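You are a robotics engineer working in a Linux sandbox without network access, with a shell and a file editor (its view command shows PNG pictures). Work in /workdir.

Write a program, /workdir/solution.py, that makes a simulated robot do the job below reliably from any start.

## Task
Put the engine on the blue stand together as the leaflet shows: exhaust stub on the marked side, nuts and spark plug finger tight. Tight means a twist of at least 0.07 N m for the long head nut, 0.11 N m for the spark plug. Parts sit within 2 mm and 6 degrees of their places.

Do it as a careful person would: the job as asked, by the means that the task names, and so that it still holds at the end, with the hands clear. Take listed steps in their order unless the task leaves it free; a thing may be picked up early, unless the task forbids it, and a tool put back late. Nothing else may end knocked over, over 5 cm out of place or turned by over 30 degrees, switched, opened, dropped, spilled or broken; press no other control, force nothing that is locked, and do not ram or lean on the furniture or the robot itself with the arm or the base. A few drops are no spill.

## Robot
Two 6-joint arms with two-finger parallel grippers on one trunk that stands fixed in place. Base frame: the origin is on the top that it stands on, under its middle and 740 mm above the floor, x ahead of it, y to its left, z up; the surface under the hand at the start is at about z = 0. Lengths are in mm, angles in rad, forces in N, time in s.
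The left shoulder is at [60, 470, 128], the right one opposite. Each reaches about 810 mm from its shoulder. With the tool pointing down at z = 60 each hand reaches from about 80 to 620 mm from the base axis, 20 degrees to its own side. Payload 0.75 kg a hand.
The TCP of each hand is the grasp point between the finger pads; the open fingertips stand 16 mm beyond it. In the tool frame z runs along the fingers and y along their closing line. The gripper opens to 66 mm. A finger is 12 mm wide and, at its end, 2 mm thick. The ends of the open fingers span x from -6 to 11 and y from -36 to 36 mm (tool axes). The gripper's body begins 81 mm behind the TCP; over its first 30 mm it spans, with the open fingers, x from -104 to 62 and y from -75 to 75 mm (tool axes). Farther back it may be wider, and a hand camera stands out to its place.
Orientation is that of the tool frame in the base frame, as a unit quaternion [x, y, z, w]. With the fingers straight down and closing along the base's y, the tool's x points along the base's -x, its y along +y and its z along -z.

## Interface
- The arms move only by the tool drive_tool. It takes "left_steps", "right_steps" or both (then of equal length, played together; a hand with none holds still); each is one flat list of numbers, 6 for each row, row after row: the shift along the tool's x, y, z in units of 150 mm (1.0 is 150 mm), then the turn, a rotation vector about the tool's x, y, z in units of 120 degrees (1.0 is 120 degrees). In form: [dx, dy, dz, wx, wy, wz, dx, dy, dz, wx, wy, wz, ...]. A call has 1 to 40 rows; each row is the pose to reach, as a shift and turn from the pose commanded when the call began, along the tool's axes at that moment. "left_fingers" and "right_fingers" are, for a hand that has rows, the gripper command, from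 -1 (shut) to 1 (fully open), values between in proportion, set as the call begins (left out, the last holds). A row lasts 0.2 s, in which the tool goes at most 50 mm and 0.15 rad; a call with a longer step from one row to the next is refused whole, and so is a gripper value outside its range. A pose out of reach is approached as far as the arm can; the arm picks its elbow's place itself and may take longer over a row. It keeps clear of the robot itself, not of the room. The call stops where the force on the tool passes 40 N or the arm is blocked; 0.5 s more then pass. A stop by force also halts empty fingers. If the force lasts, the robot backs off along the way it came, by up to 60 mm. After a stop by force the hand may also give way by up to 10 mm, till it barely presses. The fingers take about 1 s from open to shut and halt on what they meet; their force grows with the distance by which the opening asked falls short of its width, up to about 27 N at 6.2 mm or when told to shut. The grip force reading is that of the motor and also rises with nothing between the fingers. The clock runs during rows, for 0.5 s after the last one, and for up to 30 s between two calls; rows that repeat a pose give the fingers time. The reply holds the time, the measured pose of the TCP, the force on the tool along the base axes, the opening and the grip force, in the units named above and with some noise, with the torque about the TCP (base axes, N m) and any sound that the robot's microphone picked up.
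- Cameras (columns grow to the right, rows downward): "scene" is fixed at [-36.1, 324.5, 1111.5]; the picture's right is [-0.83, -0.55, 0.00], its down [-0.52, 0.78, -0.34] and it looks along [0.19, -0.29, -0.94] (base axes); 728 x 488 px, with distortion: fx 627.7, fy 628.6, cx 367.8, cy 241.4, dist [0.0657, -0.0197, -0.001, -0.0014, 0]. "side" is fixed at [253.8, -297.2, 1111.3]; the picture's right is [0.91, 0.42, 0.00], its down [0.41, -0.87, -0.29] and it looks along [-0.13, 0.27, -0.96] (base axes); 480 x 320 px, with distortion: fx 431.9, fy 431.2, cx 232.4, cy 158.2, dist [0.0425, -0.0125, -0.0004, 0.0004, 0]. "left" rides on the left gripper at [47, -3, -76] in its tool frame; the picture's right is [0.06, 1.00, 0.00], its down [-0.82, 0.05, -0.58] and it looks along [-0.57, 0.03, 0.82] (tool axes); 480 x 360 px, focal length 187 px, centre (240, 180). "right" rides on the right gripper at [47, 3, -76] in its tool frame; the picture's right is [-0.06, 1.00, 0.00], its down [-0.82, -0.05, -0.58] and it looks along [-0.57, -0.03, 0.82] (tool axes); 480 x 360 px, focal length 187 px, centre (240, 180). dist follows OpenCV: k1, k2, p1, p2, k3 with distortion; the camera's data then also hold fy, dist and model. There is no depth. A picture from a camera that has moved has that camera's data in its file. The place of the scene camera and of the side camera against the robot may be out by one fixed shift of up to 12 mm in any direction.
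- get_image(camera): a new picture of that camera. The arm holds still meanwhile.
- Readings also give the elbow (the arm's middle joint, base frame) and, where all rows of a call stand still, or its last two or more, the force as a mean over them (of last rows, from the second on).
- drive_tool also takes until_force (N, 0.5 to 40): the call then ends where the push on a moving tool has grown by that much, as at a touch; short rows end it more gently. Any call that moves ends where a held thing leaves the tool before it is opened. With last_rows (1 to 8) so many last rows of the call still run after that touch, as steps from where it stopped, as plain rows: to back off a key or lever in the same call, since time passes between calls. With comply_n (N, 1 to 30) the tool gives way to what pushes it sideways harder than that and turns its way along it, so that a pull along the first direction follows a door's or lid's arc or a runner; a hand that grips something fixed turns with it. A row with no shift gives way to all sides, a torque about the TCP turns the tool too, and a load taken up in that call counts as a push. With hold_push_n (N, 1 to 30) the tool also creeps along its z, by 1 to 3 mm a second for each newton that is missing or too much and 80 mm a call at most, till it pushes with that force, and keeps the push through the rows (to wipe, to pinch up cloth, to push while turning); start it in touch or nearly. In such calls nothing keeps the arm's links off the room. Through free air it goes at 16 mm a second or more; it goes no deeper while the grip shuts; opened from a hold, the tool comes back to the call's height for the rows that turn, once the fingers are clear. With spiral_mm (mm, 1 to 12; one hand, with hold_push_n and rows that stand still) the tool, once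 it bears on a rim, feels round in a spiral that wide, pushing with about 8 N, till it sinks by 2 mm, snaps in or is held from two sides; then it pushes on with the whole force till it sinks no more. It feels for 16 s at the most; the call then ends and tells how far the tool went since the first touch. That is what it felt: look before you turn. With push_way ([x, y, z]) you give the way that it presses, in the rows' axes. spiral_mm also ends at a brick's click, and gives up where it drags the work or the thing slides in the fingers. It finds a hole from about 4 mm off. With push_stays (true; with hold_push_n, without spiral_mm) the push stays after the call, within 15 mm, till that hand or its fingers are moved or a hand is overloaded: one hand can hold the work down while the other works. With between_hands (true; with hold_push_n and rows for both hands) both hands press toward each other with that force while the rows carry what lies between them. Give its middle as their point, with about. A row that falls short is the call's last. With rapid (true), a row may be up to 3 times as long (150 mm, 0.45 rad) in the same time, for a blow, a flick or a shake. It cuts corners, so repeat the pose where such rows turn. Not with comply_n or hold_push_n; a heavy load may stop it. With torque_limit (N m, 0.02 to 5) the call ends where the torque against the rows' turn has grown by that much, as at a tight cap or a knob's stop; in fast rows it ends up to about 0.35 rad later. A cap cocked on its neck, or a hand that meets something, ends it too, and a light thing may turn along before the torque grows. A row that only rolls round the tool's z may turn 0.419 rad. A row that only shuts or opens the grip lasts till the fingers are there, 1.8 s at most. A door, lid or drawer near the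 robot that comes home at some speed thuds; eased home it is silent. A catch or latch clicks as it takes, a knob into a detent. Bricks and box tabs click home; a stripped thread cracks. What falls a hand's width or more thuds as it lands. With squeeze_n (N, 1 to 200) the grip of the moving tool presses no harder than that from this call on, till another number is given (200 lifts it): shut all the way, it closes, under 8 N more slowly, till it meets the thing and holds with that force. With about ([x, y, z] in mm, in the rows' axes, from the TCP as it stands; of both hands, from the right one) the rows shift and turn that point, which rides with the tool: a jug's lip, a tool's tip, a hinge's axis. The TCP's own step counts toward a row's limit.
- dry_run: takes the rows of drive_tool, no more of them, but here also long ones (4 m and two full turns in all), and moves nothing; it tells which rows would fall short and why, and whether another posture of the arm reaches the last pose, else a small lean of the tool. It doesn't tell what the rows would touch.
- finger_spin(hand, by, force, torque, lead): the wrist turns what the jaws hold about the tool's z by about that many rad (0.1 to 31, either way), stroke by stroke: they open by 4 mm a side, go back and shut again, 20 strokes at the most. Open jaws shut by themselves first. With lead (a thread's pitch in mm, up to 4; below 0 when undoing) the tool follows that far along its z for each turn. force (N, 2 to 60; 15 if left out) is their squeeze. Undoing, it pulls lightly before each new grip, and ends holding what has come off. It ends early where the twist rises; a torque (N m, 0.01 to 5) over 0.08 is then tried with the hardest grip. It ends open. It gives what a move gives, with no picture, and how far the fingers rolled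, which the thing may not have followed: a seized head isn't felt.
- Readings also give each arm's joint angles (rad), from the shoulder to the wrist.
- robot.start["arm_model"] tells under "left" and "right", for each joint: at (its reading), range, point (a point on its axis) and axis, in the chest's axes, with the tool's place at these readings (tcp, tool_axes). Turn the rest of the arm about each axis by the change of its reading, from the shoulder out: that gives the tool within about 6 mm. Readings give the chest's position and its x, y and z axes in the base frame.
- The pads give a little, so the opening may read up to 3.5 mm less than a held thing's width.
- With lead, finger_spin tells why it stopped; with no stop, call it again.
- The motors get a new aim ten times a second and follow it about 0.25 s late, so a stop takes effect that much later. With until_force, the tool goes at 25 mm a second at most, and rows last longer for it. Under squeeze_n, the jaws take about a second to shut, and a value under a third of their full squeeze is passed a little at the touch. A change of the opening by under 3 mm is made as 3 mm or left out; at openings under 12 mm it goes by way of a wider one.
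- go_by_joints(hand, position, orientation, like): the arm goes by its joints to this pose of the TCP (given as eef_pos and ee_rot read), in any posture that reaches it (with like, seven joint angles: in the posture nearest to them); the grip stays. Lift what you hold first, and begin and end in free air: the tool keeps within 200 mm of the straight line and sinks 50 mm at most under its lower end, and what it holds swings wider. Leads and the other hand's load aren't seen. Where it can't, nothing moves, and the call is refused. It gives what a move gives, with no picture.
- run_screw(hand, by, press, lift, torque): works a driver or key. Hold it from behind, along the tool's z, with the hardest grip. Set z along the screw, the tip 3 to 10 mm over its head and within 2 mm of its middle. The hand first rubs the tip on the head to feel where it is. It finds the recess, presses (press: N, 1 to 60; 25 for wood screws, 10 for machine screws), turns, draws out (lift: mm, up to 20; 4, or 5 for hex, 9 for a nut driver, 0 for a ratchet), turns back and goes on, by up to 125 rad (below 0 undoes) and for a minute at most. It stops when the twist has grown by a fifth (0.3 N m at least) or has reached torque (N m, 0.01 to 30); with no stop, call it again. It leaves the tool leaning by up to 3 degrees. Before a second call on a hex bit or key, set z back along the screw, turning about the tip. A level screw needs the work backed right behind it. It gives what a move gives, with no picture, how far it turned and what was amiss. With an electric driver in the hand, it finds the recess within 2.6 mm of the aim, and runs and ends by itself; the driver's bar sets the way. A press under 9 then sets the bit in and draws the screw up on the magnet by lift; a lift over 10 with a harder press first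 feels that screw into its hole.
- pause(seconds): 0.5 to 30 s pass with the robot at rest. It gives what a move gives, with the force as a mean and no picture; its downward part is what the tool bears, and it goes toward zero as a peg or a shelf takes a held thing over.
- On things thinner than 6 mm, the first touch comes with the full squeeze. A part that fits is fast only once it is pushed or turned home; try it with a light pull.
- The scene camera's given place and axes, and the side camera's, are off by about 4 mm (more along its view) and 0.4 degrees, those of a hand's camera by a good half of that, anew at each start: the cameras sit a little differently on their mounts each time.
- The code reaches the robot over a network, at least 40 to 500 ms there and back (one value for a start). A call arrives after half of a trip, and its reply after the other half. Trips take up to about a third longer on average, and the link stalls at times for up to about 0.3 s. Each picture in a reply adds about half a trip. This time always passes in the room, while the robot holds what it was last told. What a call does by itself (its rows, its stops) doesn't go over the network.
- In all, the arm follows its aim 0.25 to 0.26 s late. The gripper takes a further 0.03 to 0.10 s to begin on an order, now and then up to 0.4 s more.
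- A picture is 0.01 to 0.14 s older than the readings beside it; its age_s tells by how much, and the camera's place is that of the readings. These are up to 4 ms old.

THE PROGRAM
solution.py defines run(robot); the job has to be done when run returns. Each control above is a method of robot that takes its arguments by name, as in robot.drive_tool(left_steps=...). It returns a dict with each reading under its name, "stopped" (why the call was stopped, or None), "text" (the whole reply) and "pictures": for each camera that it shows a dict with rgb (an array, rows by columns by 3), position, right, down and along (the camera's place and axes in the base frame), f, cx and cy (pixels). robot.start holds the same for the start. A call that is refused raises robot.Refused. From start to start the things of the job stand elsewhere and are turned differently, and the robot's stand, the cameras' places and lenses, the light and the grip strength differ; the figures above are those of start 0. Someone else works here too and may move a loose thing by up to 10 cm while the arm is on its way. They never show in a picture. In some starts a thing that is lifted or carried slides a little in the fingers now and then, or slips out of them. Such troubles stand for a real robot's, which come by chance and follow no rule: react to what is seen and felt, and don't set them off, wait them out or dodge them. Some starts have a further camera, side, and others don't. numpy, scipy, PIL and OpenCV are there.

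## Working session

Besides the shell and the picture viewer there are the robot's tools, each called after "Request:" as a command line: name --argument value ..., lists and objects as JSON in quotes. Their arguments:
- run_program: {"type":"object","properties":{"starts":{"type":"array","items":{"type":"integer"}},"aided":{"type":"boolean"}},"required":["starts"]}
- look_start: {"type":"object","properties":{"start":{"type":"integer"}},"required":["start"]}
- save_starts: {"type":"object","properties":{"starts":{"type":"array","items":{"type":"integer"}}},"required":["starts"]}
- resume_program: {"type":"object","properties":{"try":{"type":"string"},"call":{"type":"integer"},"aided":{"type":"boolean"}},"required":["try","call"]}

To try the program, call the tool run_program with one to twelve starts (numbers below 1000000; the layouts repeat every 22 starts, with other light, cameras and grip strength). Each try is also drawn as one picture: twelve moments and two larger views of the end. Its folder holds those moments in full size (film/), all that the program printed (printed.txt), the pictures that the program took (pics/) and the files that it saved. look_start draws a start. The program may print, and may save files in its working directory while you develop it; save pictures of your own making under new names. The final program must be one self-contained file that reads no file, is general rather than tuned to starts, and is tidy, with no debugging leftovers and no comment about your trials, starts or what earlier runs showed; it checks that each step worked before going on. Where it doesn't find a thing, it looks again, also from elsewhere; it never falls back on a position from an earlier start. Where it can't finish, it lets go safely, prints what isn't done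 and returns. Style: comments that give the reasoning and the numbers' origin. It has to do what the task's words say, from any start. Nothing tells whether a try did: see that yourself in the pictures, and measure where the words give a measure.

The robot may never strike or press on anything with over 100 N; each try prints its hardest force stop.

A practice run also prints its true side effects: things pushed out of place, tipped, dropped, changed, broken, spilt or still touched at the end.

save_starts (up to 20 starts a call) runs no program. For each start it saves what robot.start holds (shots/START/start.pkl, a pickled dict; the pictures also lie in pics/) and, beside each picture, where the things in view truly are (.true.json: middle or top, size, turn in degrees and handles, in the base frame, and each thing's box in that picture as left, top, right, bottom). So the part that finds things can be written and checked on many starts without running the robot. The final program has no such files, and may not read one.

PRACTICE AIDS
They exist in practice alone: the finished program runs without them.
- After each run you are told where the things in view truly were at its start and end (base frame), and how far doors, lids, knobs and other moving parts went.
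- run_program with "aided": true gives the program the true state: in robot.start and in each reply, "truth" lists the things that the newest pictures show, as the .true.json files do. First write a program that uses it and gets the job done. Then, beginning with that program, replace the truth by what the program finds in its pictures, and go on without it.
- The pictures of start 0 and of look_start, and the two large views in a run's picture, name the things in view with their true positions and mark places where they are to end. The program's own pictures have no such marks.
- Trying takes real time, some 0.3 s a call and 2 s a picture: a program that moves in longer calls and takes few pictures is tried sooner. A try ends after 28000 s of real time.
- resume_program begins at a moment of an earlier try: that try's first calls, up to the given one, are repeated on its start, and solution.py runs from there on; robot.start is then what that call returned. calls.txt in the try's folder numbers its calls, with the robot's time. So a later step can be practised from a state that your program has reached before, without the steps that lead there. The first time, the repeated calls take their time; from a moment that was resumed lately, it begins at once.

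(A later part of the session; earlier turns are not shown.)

View /workdir/v/a.png

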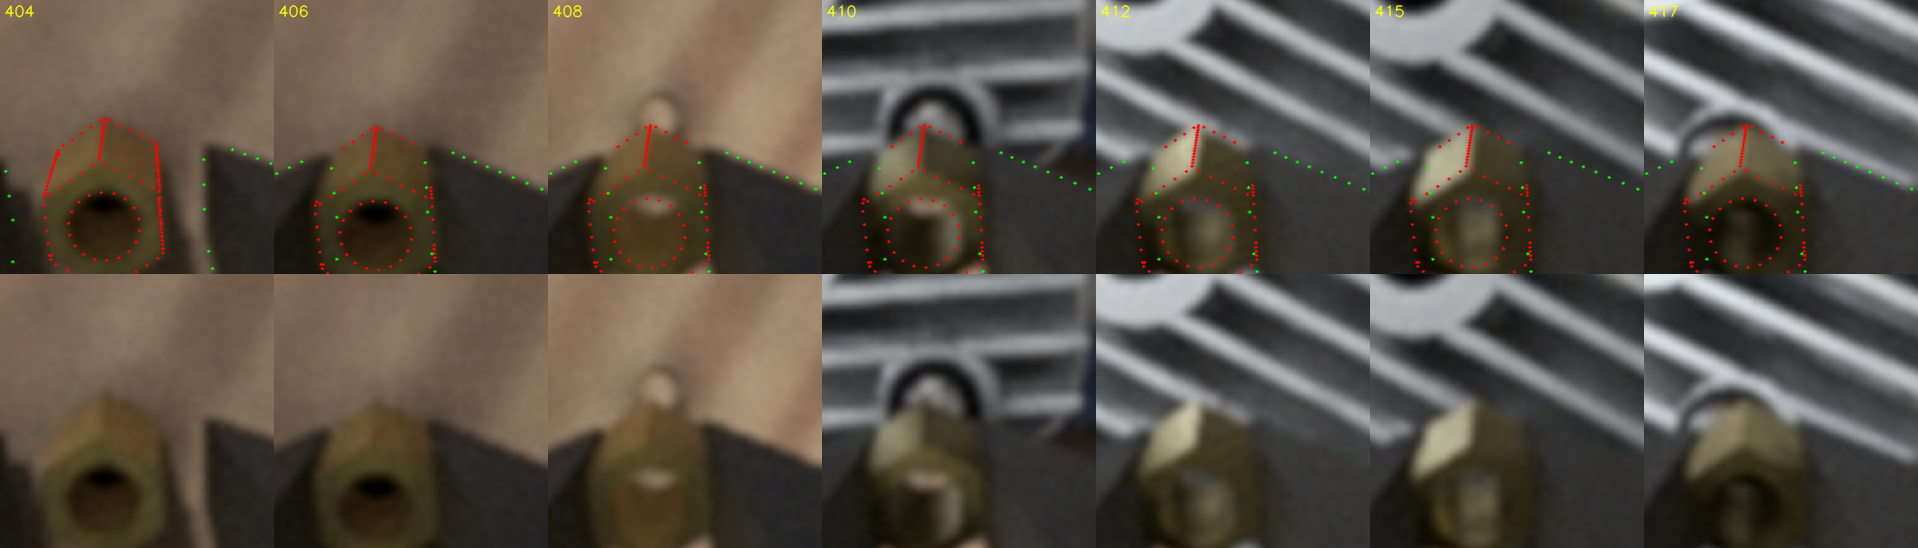

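```bash
cd /workdir; ls; wc -l src/*.py dev/*.py | tail -80
```

```text
dev
pics
runs
shots
solution.py
src
start0
v
    78 src/10_geom.py
   110 src/20_shape.py
   217 src/25_parts.py
   220 src/30_view.py
   149 src/40_arm.py
   205 src/50_world.py
   122 src/60_hand.py
   128 src/70_grips.py
   108 src/75_scout.py
   225 src/80_fit.py
   152 src/85_screw.py
    90 src/90_job.py
    14 dev/a1.py
    12 dev/a2.py
    14 dev/a3.py
    13 dev/a4.py
    46 dev/base0.py
    12 dev/build.py
    13 dev/cam.py
    24 dev/dbg.py
    25 dev/e1.py
    10 dev/e2.py
    37 dev/e3.py
    29 dev/e4.py
    32 dev/f1.py
    61 dev/f2.py
    19 dev/full.py
   133 dev/hooks.py
    52 dev/kin.py
     9 dev/l2.py
     9 dev/lay.py
    18 dev/m1.py
    36 dev/m2.py
    37 dev/m3.py
    12 dev/m4.py
    40 dev/m5.py
    22 dev/m6.py
    18 dev/m7.py
    57 dev/measure.py
    14 dev/mont.py
    24 dev/off.py
    27 dev/off2.py
    15 dev/pic.py
    23 dev/plans.py
    36 dev/prof.py
    29 dev/q1.py
    14 dev/rect.py
    38 dev/s1.py
    24 dev/s2.py
     9 dev/s3.py
    23 dev/sag.py
    32 dev/sag2.py
    38 dev/show.py
    23 dev/st19.py
    26 dev/sv.py
    26 dev/t1.py
    14 dev/t2.py
    19 dev/x1.py
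    22 dev/x2.py
    38 dev/x3.py
    16 dev/x4.py
    33 dev/x5.py
    34 dev/x6.py
    33 dev/x7.py
    23 dev/x8.py
    25 dev/x9.py
    16 dev/y1.py
    22 dev/y2.py
    15 dev/y3.py
    13 dev/y4.py
    15 dev/y5.py
    33 dev/y6.py
    34 dev/y7.py
    11 dev/y8.py
    11 dev/y9.py
    19 dev/z1.py
  3475 total
```

```bash
cd /workdir; cat src/10_geom.py src/20_shape.py src/25_parts.py
```

```text
import collections
import contextlib
import dataclasses
import functools
import itertools
import math
import numpy as np
import cv2
from scipy.spatial import ConvexHull
from scipy.spatial.transform import Rotation

# ------------------------------------------------------------------ poses
# A pose is a 4 x 4 matrix; lengths are in mm, angles in degrees unless a
# name or a comment says rad.


def pose(p=(0, 0, 0), R=None):
    T = np.eye(4)
    T[:3, 3] = p
    if R is not None:
        T[:3, :3] = R
    return T


def shift(x=0., y=0., z=0.):
    return pose((x, y, z))


def turn(axis, degrees):
    c, s = math.cos(math.radians(degrees)), math.sin(math.radians(degrees))
    i, j = {'x': (1, 2), 'y': (2, 0), 'z': (0, 1)}[axis]
    T = np.eye(4)
    T[i, i], T[i, j], T[j, i], T[j, j] = c, -s, s, c
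    return T


def inv(T):
    return pose(-T[:3, :3].T @ T[:3, 3], T[:3, :3].T)


def apply(T, points):
    return np.asarray(points, float) @ T[:3, :3].T + T[:3, 3]


def twist(v):
    """The pose of a shift v[:3] and a rotation vector v[3:] (rad)."""
    return pose(v[:3], cv2.Rodrigues(np.array(v[3:], float))[0])


def untwist(T):
    return np.r_[T[:3, 3], Rotation.from_matrix(T[:3, :3]).as_rotvec()]


def gap(A, B):
    """Distance and angle between two poses."""
    v = untwist(inv(A) @ B)
    return np.linalg.norm(v[:3]), math.degrees(np.linalg.norm(v[3:]))


def heading(T):
    return math.degrees(math.atan2(T[1, 0] - T[0, 1], T[0, 0] + T[1, 1]))


def lean(T):
    return math.degrees(math.acos(min(1., T[2, 2])))


def upright(x, y, z=0., yaw=0.):
    return shift(x, y, z) @ turn('z', yaw)


def wrap(angle, period=360.):
    return (angle + period / 2) % period - period / 2


def spread(mm, degrees):
    """Standard deviations of a twist, from one or three numbers each."""
    return np.r_[np.broadcast_to(mm, 3), np.radians(np.broadcast_to(degrees, 3))].astype(float)


# ------------------------------------------------------------------ shapes

class Shape:
    """A thing as its visible edges, a few convex solids, and points on their skin.

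    An edge point has a place, a direction and a sign: +1 where the picture is
    brighter to the left of the direction (seen from above), -1 where darker,
    0 where that depends on the light. The side of an upright rod is given by
    the rod's axis and a signed radius, since it moves with the viewpoint.
    """

    def __init__(self, pitch=2.5, brass=False):
        self.pitch, self.brass = pitch, brass
        self.edges = np.zeros((0, 9))
        self.solids = []
        self.skin = np.zeros((0, 3))

    def _add(self, P, D, radius=0., sign=0, weight=1.):
        D = np.broadcast_to(D, P.shape)
        rest = np.tile([radius, sign, weight], (len(P), 1))
        self.edges = np.vstack([self.edges, np.c_[P, D / np.linalg.norm(D, axis=1)[:, None], rest]])

    def _steps(self, length, least=2):
        n = max(least, int(round(length / self.pitch)))
        return (np.arange(n) + .5) / n

    def line(self, a, b, **kind):
        a, b = np.array(a, float), np.array(b, float)
        self._add(a + np.outer(self._steps(np.linalg.norm(b - a)), b - a), b - a, **kind)

    def circle(self, x, y, z, r, start=0, end=360, **kind):
        span = math.radians(end - start)
        a = math.radians(start) + span * self._steps(span * r, int(span * 2.6))
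        self._add(np.c_[x + r * np.cos(a), y + r * np.sin(a), z + 0 * a],
                  np.c_[-np.sin(a), np.cos(a), 0 * a], **kind)

    def outline(self, hx, hy, r, z, x=0., y=0., **kind):
        """A level rectangle of half sizes hx, hy with corners of radius r."""
        for k, (sx, sy) in enumerate(((1, 1), (-1, 1), (-1, -1), (1, -1))):
            if r > 0:
                self.circle(x + sx * (hx - r), y + sy * (hy - r), z, r, 90 * k, 90 * k + 90, **kind)
        for s in (1, -1):
            self.line((x + s * hx, y - s * (hy - r), z), (x + s * hx, y + s * (hy - r), z), **kind)
            self.line((x + s * (hx - r), y + s * hy, z), (x - s * (hx - r), y + s * hy, z), **kind)

    def rod(self, x, y, r, z0, z1, solid=True, **kind):
        for s in (1, -1):
            self.line((x, y, z0), (x, y, z1), radius=s * r, **kind)
        if solid:
            self.block(r, r, r, z0, z1, x, y)

    def block(self, hx, hy, r, z0, z1, x=0., y=0., place=np.eye(4)):
        """A solid with the plan of outline(), as planes n.p + d <= 0."""
        a = np.radians(np.arange(0, 360, 22.5 if r else 90))
        nx, ny = np.cos(a), np.sin(a)
        reach = abs(nx) * (hx - r) + abs(ny) * (hy - r) + r * .985 + nx * x + ny * y
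        planes = np.vstack([np.c_[nx, ny, 0 * a, -reach], [0, 0, 1, -z1], [0, 0, -1, z0]])
        self.solids.append(planes @ inv(place))
        corners = [(x + sx * (hx - r) + r * c, y + sy * (hy - r) + r * s)
                   for sx, sy in ((1, 1), (-1, 1), (-1, -1), (1, -1)) for c, s in ((sx, 0), (0, sy))]
        posts = [np.linspace((*c, z0), (*c, z1), 2 + int((z1 - z0) / 15)) for c in set(corners)]
        self.skin = np.vstack([self.skin, apply(place, np.vstack(posts))])

    def hull(self, corners):
        """A convex solid from its corners."""
        corners = np.array(corners, float)
        hull = ConvexHull(corners)
        self.solids.append(np.unique(hull.equations.round(4), axis=0))
        seams = {tuple(sorted(face[[k, k - 1]])) for face in hull.simplices for k in range(3)}
        points = [np.linspace(corners[i], corners[j], 2 + int(math.dist(corners[i], corners[j]) / 15)) for i, j in seams]
        self.skin = np.vstack([self.skin, np.unique(np.vstack(points).round(1), axis=0)])

    def join(self, other, T=np.eye(4)):
        e = other.edges.copy()
        e[:, :3], e[:, 3:6] = apply(T, e[:, :3]), e[:, 3:6] @ T[:3, :3].T
        self.edges = np.vstack([self.edges, e])
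        self.solids += other.placed(T)
        self.skin = np.vstack([self.skin, apply(T, other.skin)])
        return self

    def placed(self, T):
        back = inv(T)
        return [planes @ back for planes in self.solids]


def hidden(points, solids, margin=.3):
    """Which points (camera frame) lie behind one of the solids, each shrunk by margin."""
    out = np.zeros(len(points), bool)
    for planes in solids:
        rate, at_eye = points @ planes[:, :3].T, planes[:, 3] + margin
        cross = -at_eye / np.where(abs(rate) < 1e-9, 1e-9, rate)
        enter = np.where(rate <= -1e-9, cross, 0).max(1)
        leave = np.where(rate > -1e-9, cross, 1).min(1)
        out |= enter < np.minimum(leave, 1)
    return out


def stacked(solids):
    """Solids as one array, filled up with copies of their first planes."""
    most = max(map(len, solids))
    return np.array([np.vstack([p, np.repeat(p[:1], most - len(p), 0)]) for p in solids], np.float32)


def distance(points, solids):
    """From the nearest point to the nearest of the stacked solids; never overrated, below 0 inside."""
    if not len(points) or not len(solids):
        return math.inf
    return float((solids @ np.c_[points, np.ones(len(points))].T.astype(np.float32)).max(1).min())


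# ------------------------------------------------------------------ the parts
# All sizes were measured by fitting these outlines to close pictures of the parts.
# Every loose part has its origin in the middle of its underside.

STUDS = [(24, 24), (-24, -24), (-24, 24), (24, -24)]
DOWEL_STUDS = [(-24, 24), (24, -24)]      # the two with a counterbore (leaflet, step 2)
DECK = 119.                               # height of the crankcase's deck above the bench
STUD_TOP = 102.8                          # above the deck, like all heights on the engine
CYLINDER_HEIGHT, HEAD_HEIGHT = 78., 22.
SPIGOT = 11.                              # the cylinder's collar below its flange sinks into the crankcase
STUB = shift(0, 0, 25) @ turn('x', 90)    # the exhaust stub's axis (z) in the cylinder


def crankcase_shape():
    """Origin in the middle of the deck; x points away from the marked side, y to the flywheel."""
    s = Shape(2.5)
    s.outline(36, 34, 8.2, 0)
    s.block(36, 34, 8.2, -40, 0)
    s.circle(0, 0, 0, 23.5, sign=-1)
    for x, y in STUDS:
        s.rod(x, y, 3.2, 1, 84.2)
        s.rod(x, y, 3.45, 84.2, STUD_TOP - 2, weight=2)
        s.circle(x, y, 84.2, 3.45)
        s.circle(x, y, STUD_TOP, 2.2)
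        s.block(2.2, 2.2, 2.2, 84, STUD_TOP, x, y)
    for x, y in DOWEL_STUDS:
        s.circle(x, y, 0, 6.55, sign=-1)
    s.rod(0, 0, 20, 14.8, 50.5)
    s.circle(0, 0, 52.7, 18)
    s.circle(0, 0, 14.8, 20)
    s.block(18, 18, 18, 15, 52.7)
    s.outline(85, 75, 0, 5 - DECK, x=25, weight=.4)
    s.block(50, 50, 50, -36, 52, place=shift(0, 0, -60) @ turn('x', 90))
    s.block(45, 45, 45, -70, -40, place=shift(0, 0, -60) @ turn('x', 90))
    s.block(45, 44, 8, -DECK, -35, x=58)
    return s


def gasket_shape(bore, hole):
    s = Shape(2)
    s.outline(32, 32, 7.7, .5)
    s.circle(0, 0, .5, bore)
    for x, y in STUDS:
        s.circle(x, y, .5, hole)
    # It hides next to nothing, so it needs no solid, but it mustn't be carried into a stud.
    s.skin = s.edges[::2, :3]
    return s


def cylinder_shape():
    s = Shape(2)
    top = CYLINDER_HEIGHT
    s.outline(35, 46, 14.5, top)
    s.circle(0, 0, top, 20, sign=-1)
    for x, y in STUDS:
        s.circle(x, y, top, 4.35, sign=-1, weight=2)
    # The fins repeat every 7 mm and would match at the wrong level, so only the flange is drawn below.
    s.block(35, 46, 14.5, 33, top)
    s.outline(33, 33, 8, SPIGOT, weight=.5)
    s.block(33, 33, 8, SPIGOT, SPIGOT + 6)
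    s.block(28, 28, 8, SPIGOT, 33)
    s.block(23, 23, 23, 0, SPIGOT)
    s.block(9.5, 9.5, 9.5, 28, 56, place=STUB)
    return s


def head_shape():
    s = Shape(2)
    top = HEAD_HEIGHT
    for x, y, hole, boss in [(0, 0, 6.95, 12.6)] + [(x, y, 3.95, 8.55) for x, y in STUDS]:
        s.circle(x, y, top, hole, sign=-1, weight=2)
        s.circle(x, y, top, boss, sign=1, weight=2)
        s.block(boss, boss, boss, 8, top, x, y)
    for k in range(-4, 5):
        half = 35.4 if abs(k) == 4 else 44.8
        s.outline(1.03, half, 0, top - .7, x=8.3 * k, sign=1, weight=.4)
        s.block(1.03, half, 0, 8, top - .7, x=8.3 * k)
    s.outline(35, 46, 14.4, 8.25, weight=.5)
    s.block(35, 46, 14.4, 0, 8.25)
    return s


def add_hexagon(s, flats, z0, z1):
    """A hexagonal prism with two of its flats facing x."""
    a = np.radians(30 + 60 * np.arange(7))
    corners = np.c_[np.cos(a), np.sin(a)] * flats / math.sqrt(3)
    for p, q in zip(corners[:-1], corners[1:]):
        s.line((*p, z1), (*q, z1))
        s.line((*p, z0), (*q, z0))
        s.line((*p, z0), (*p, z1))
    s.hull([(*p, z) for p in corners[:6] for z in (z0, z1)])


def nut_shape():
    s = Shape(1.2, brass=True)
    add_hexagon(s, 11, 0, 19.5)
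    s.circle(0, 0, 19.5, 3.4, sign=-1, weight=2)
    return s


def dowel_shape():
    s = Shape(1.2, brass=True)
    s.rod(0, 0, 4.7, 0, 15)
    s.circle(0, 0, 0, 4.7)
    s.circle(0, 0, 15, 4.7)
    s.circle(0, 0, 15, 3.5, sign=-1)
    return s


def washer_shape():
    s = Shape(1.2)
    s.circle(0, 0, 2, 7.05)
    s.circle(0, 0, 2, 3.7)
    s.block(7, 7, 7, .3, 2)
    return s


def plug_shape():
    s = Shape(1.5)
    s.circle(0, 0, 2.6, 7)
    s.rod(0, 0, 7, 2.6, 11)
    s.block(9.3, 9.3, 9.3, 12.4, 20.7)
    add_hexagon(s, 20.6, 20.7, 31.3)
    s.circle(0, 0, 31.3, 8.7)
    s.block(6.5, 6.5, 6.5, 31.3, 36)
    s.rod(0, 0, 6.1, 36, 46)
    s.rod(0, 0, 5.5, 46, 59.5)
    s.circle(0, 0, 62.3, 2.4)
    s.rod(0, 0, 2.4, 62.3, 66)
    s.block(2.4, 2.4, 2.4, 66, 72.4)
    s.circle(0, 0, 72.4, 2, weight=2)
    return s


def board_shape():
    """The bare parts board with its washer posts and the plug's socket."""
    s = Shape(3)
    s.outline(102, 80, 0, 12, sign=1)
    s.block(102, 80, 0, 0, 12)
    for x in (-75, -25, 25, 75):
        s.rod(x, -5, 5.5, 12, 21)
    s.rod(60, -55, 13.9, 12, 28.4)
    s.circle(60, -55, 12, 13.9)
    s.circle(60, -55, 28.4, 13.9)
    return s


def rest_shape():
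    s = Shape(4)
    s.outline(100, 42, 0, 12, sign=1, weight=.7)
    s.block(100, 42, 0, 0, 12)
    for x, y in itertools.product((-52, 52), (-28, 28)):
        s.block(20, 3, 0, 12, 20.7, x, y)
    return s


def leaflet_shape():
    """A tent of card that faces its own -y."""
    s = Shape(8)
    face = [(-210, -96.5, 0), (210, -96.5, 0), (210, 0, 265), (-210, 0, 265)]
    for k, weight in enumerate((2, 1, .3, 1)):
        s.line(face[k], face[(k + 1) % 4], sign=1, weight=weight)
    s.hull(face + [(-210, 96.5, 0), (210, 96.5, 0)])
    return s


@functools.lru_cache(maxsize=None)
def gripper_shape(width):
    """In the tool frame. The fingers' edges were fitted to the hand cameras' pictures at many widths."""
    s = Shape(2.5)
    for side in (1, -1):
        def at(points):
            return [(x, side * (y + width / 2), z) for x, y, z in points]
        s.line(*at([(8.9, -.1, 16.1), (.3, -.1, 16)]), sign=-side)
        s.line(*at([(-1.5, 0, 14.4), (-22.6, 5.9, -43.6)]), sign=-side)
        s.line(*at([(8.7, 2.3, 16), (16.2, 18.2, -21)]), sign=side)
        waist = [(-14.4, 3.7, -21), (15.5, 3.7, -21), (16, 17.8, -21), (-14.4, 17.8, -21)]
        s.hull(at([(9.2, 0, 15.8), (-.9, 0, 15.8), (8.4, 1.9, 15.8), (-.9, 1.9, 15.8)] + waist))
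        s.hull(at(waist + [(x, y, z) for x, z in ((27, -45), (-24, -50), (22, -81), (-22, -81)) for y in (6.5, 24)]))
    s.block(24, 75, 0, -112, -81)                     # rail
    s.block(32, 32, 0, -230, -112)                    # motor and wrist
    s.hull([(x, y, z) for x, z in ((-24, -115), (-24, -150), (-105, -100), (-105, -125), (-75, -150)) for y in (-23, 23)])  # bracket
    return s


def camera_shape():
    """The hand camera's housing; apart from the gripper, since it mustn't hide its own view."""
    s = Shape()
    s.hull([(x, y, z) for x, z in ((40, -76), (62, -72), (62, -105), (24, -105), (24, -90)) for y in (-14, 14)])
    return s


@functools.lru_cache(maxsize=None)
def robot_shape():
    """The mast and the arms' feet, in the base frame."""
    s = Shape()
    s.block(48, 48, 48, 0, 60)
    s.block(24, 24, 24, 60, 560)
    for y in (470, -470):
        s.block(105, 105, 70, 0, 25, 60, y)
        s.block(55, 55, 40, 25, 175, 60, y)
    return s


SHAPES = {'crankcase': crankcase_shape(), 'board': board_shape(), 'rest': rest_shape(), 'leaflet': leaflet_shape(),
          'dowel': dowel_shape(), 'base gasket': gasket_shape(24.1, 5.45), 'cylinder': cylinder_shape(),
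          'head gasket': gasket_shape(20.5, 4.2), 'head': head_shape(), 'washer': washer_shape(),
          'nut': nut_shape(), 'plug': plug_shape()}

# Where the small parts wait on the board and the gaskets on their rest.
ON_BOARD = ([('dowel', upright(x, -55, 12)) for x in (-75, -25)]
            + [('washer', upright(x, -5, 21.2)) for x in (-75, -25, 25, 75)]
            + [('nut', upright(x, 45, 12)) for x in (-75, -25, 25, 75)]
            + [('plug', upright(60, -55, 16))])
ON_REST = [('base gasket', upright(-52, 0, 21)), ('head gasket', upright(52, 0, 21))]
```

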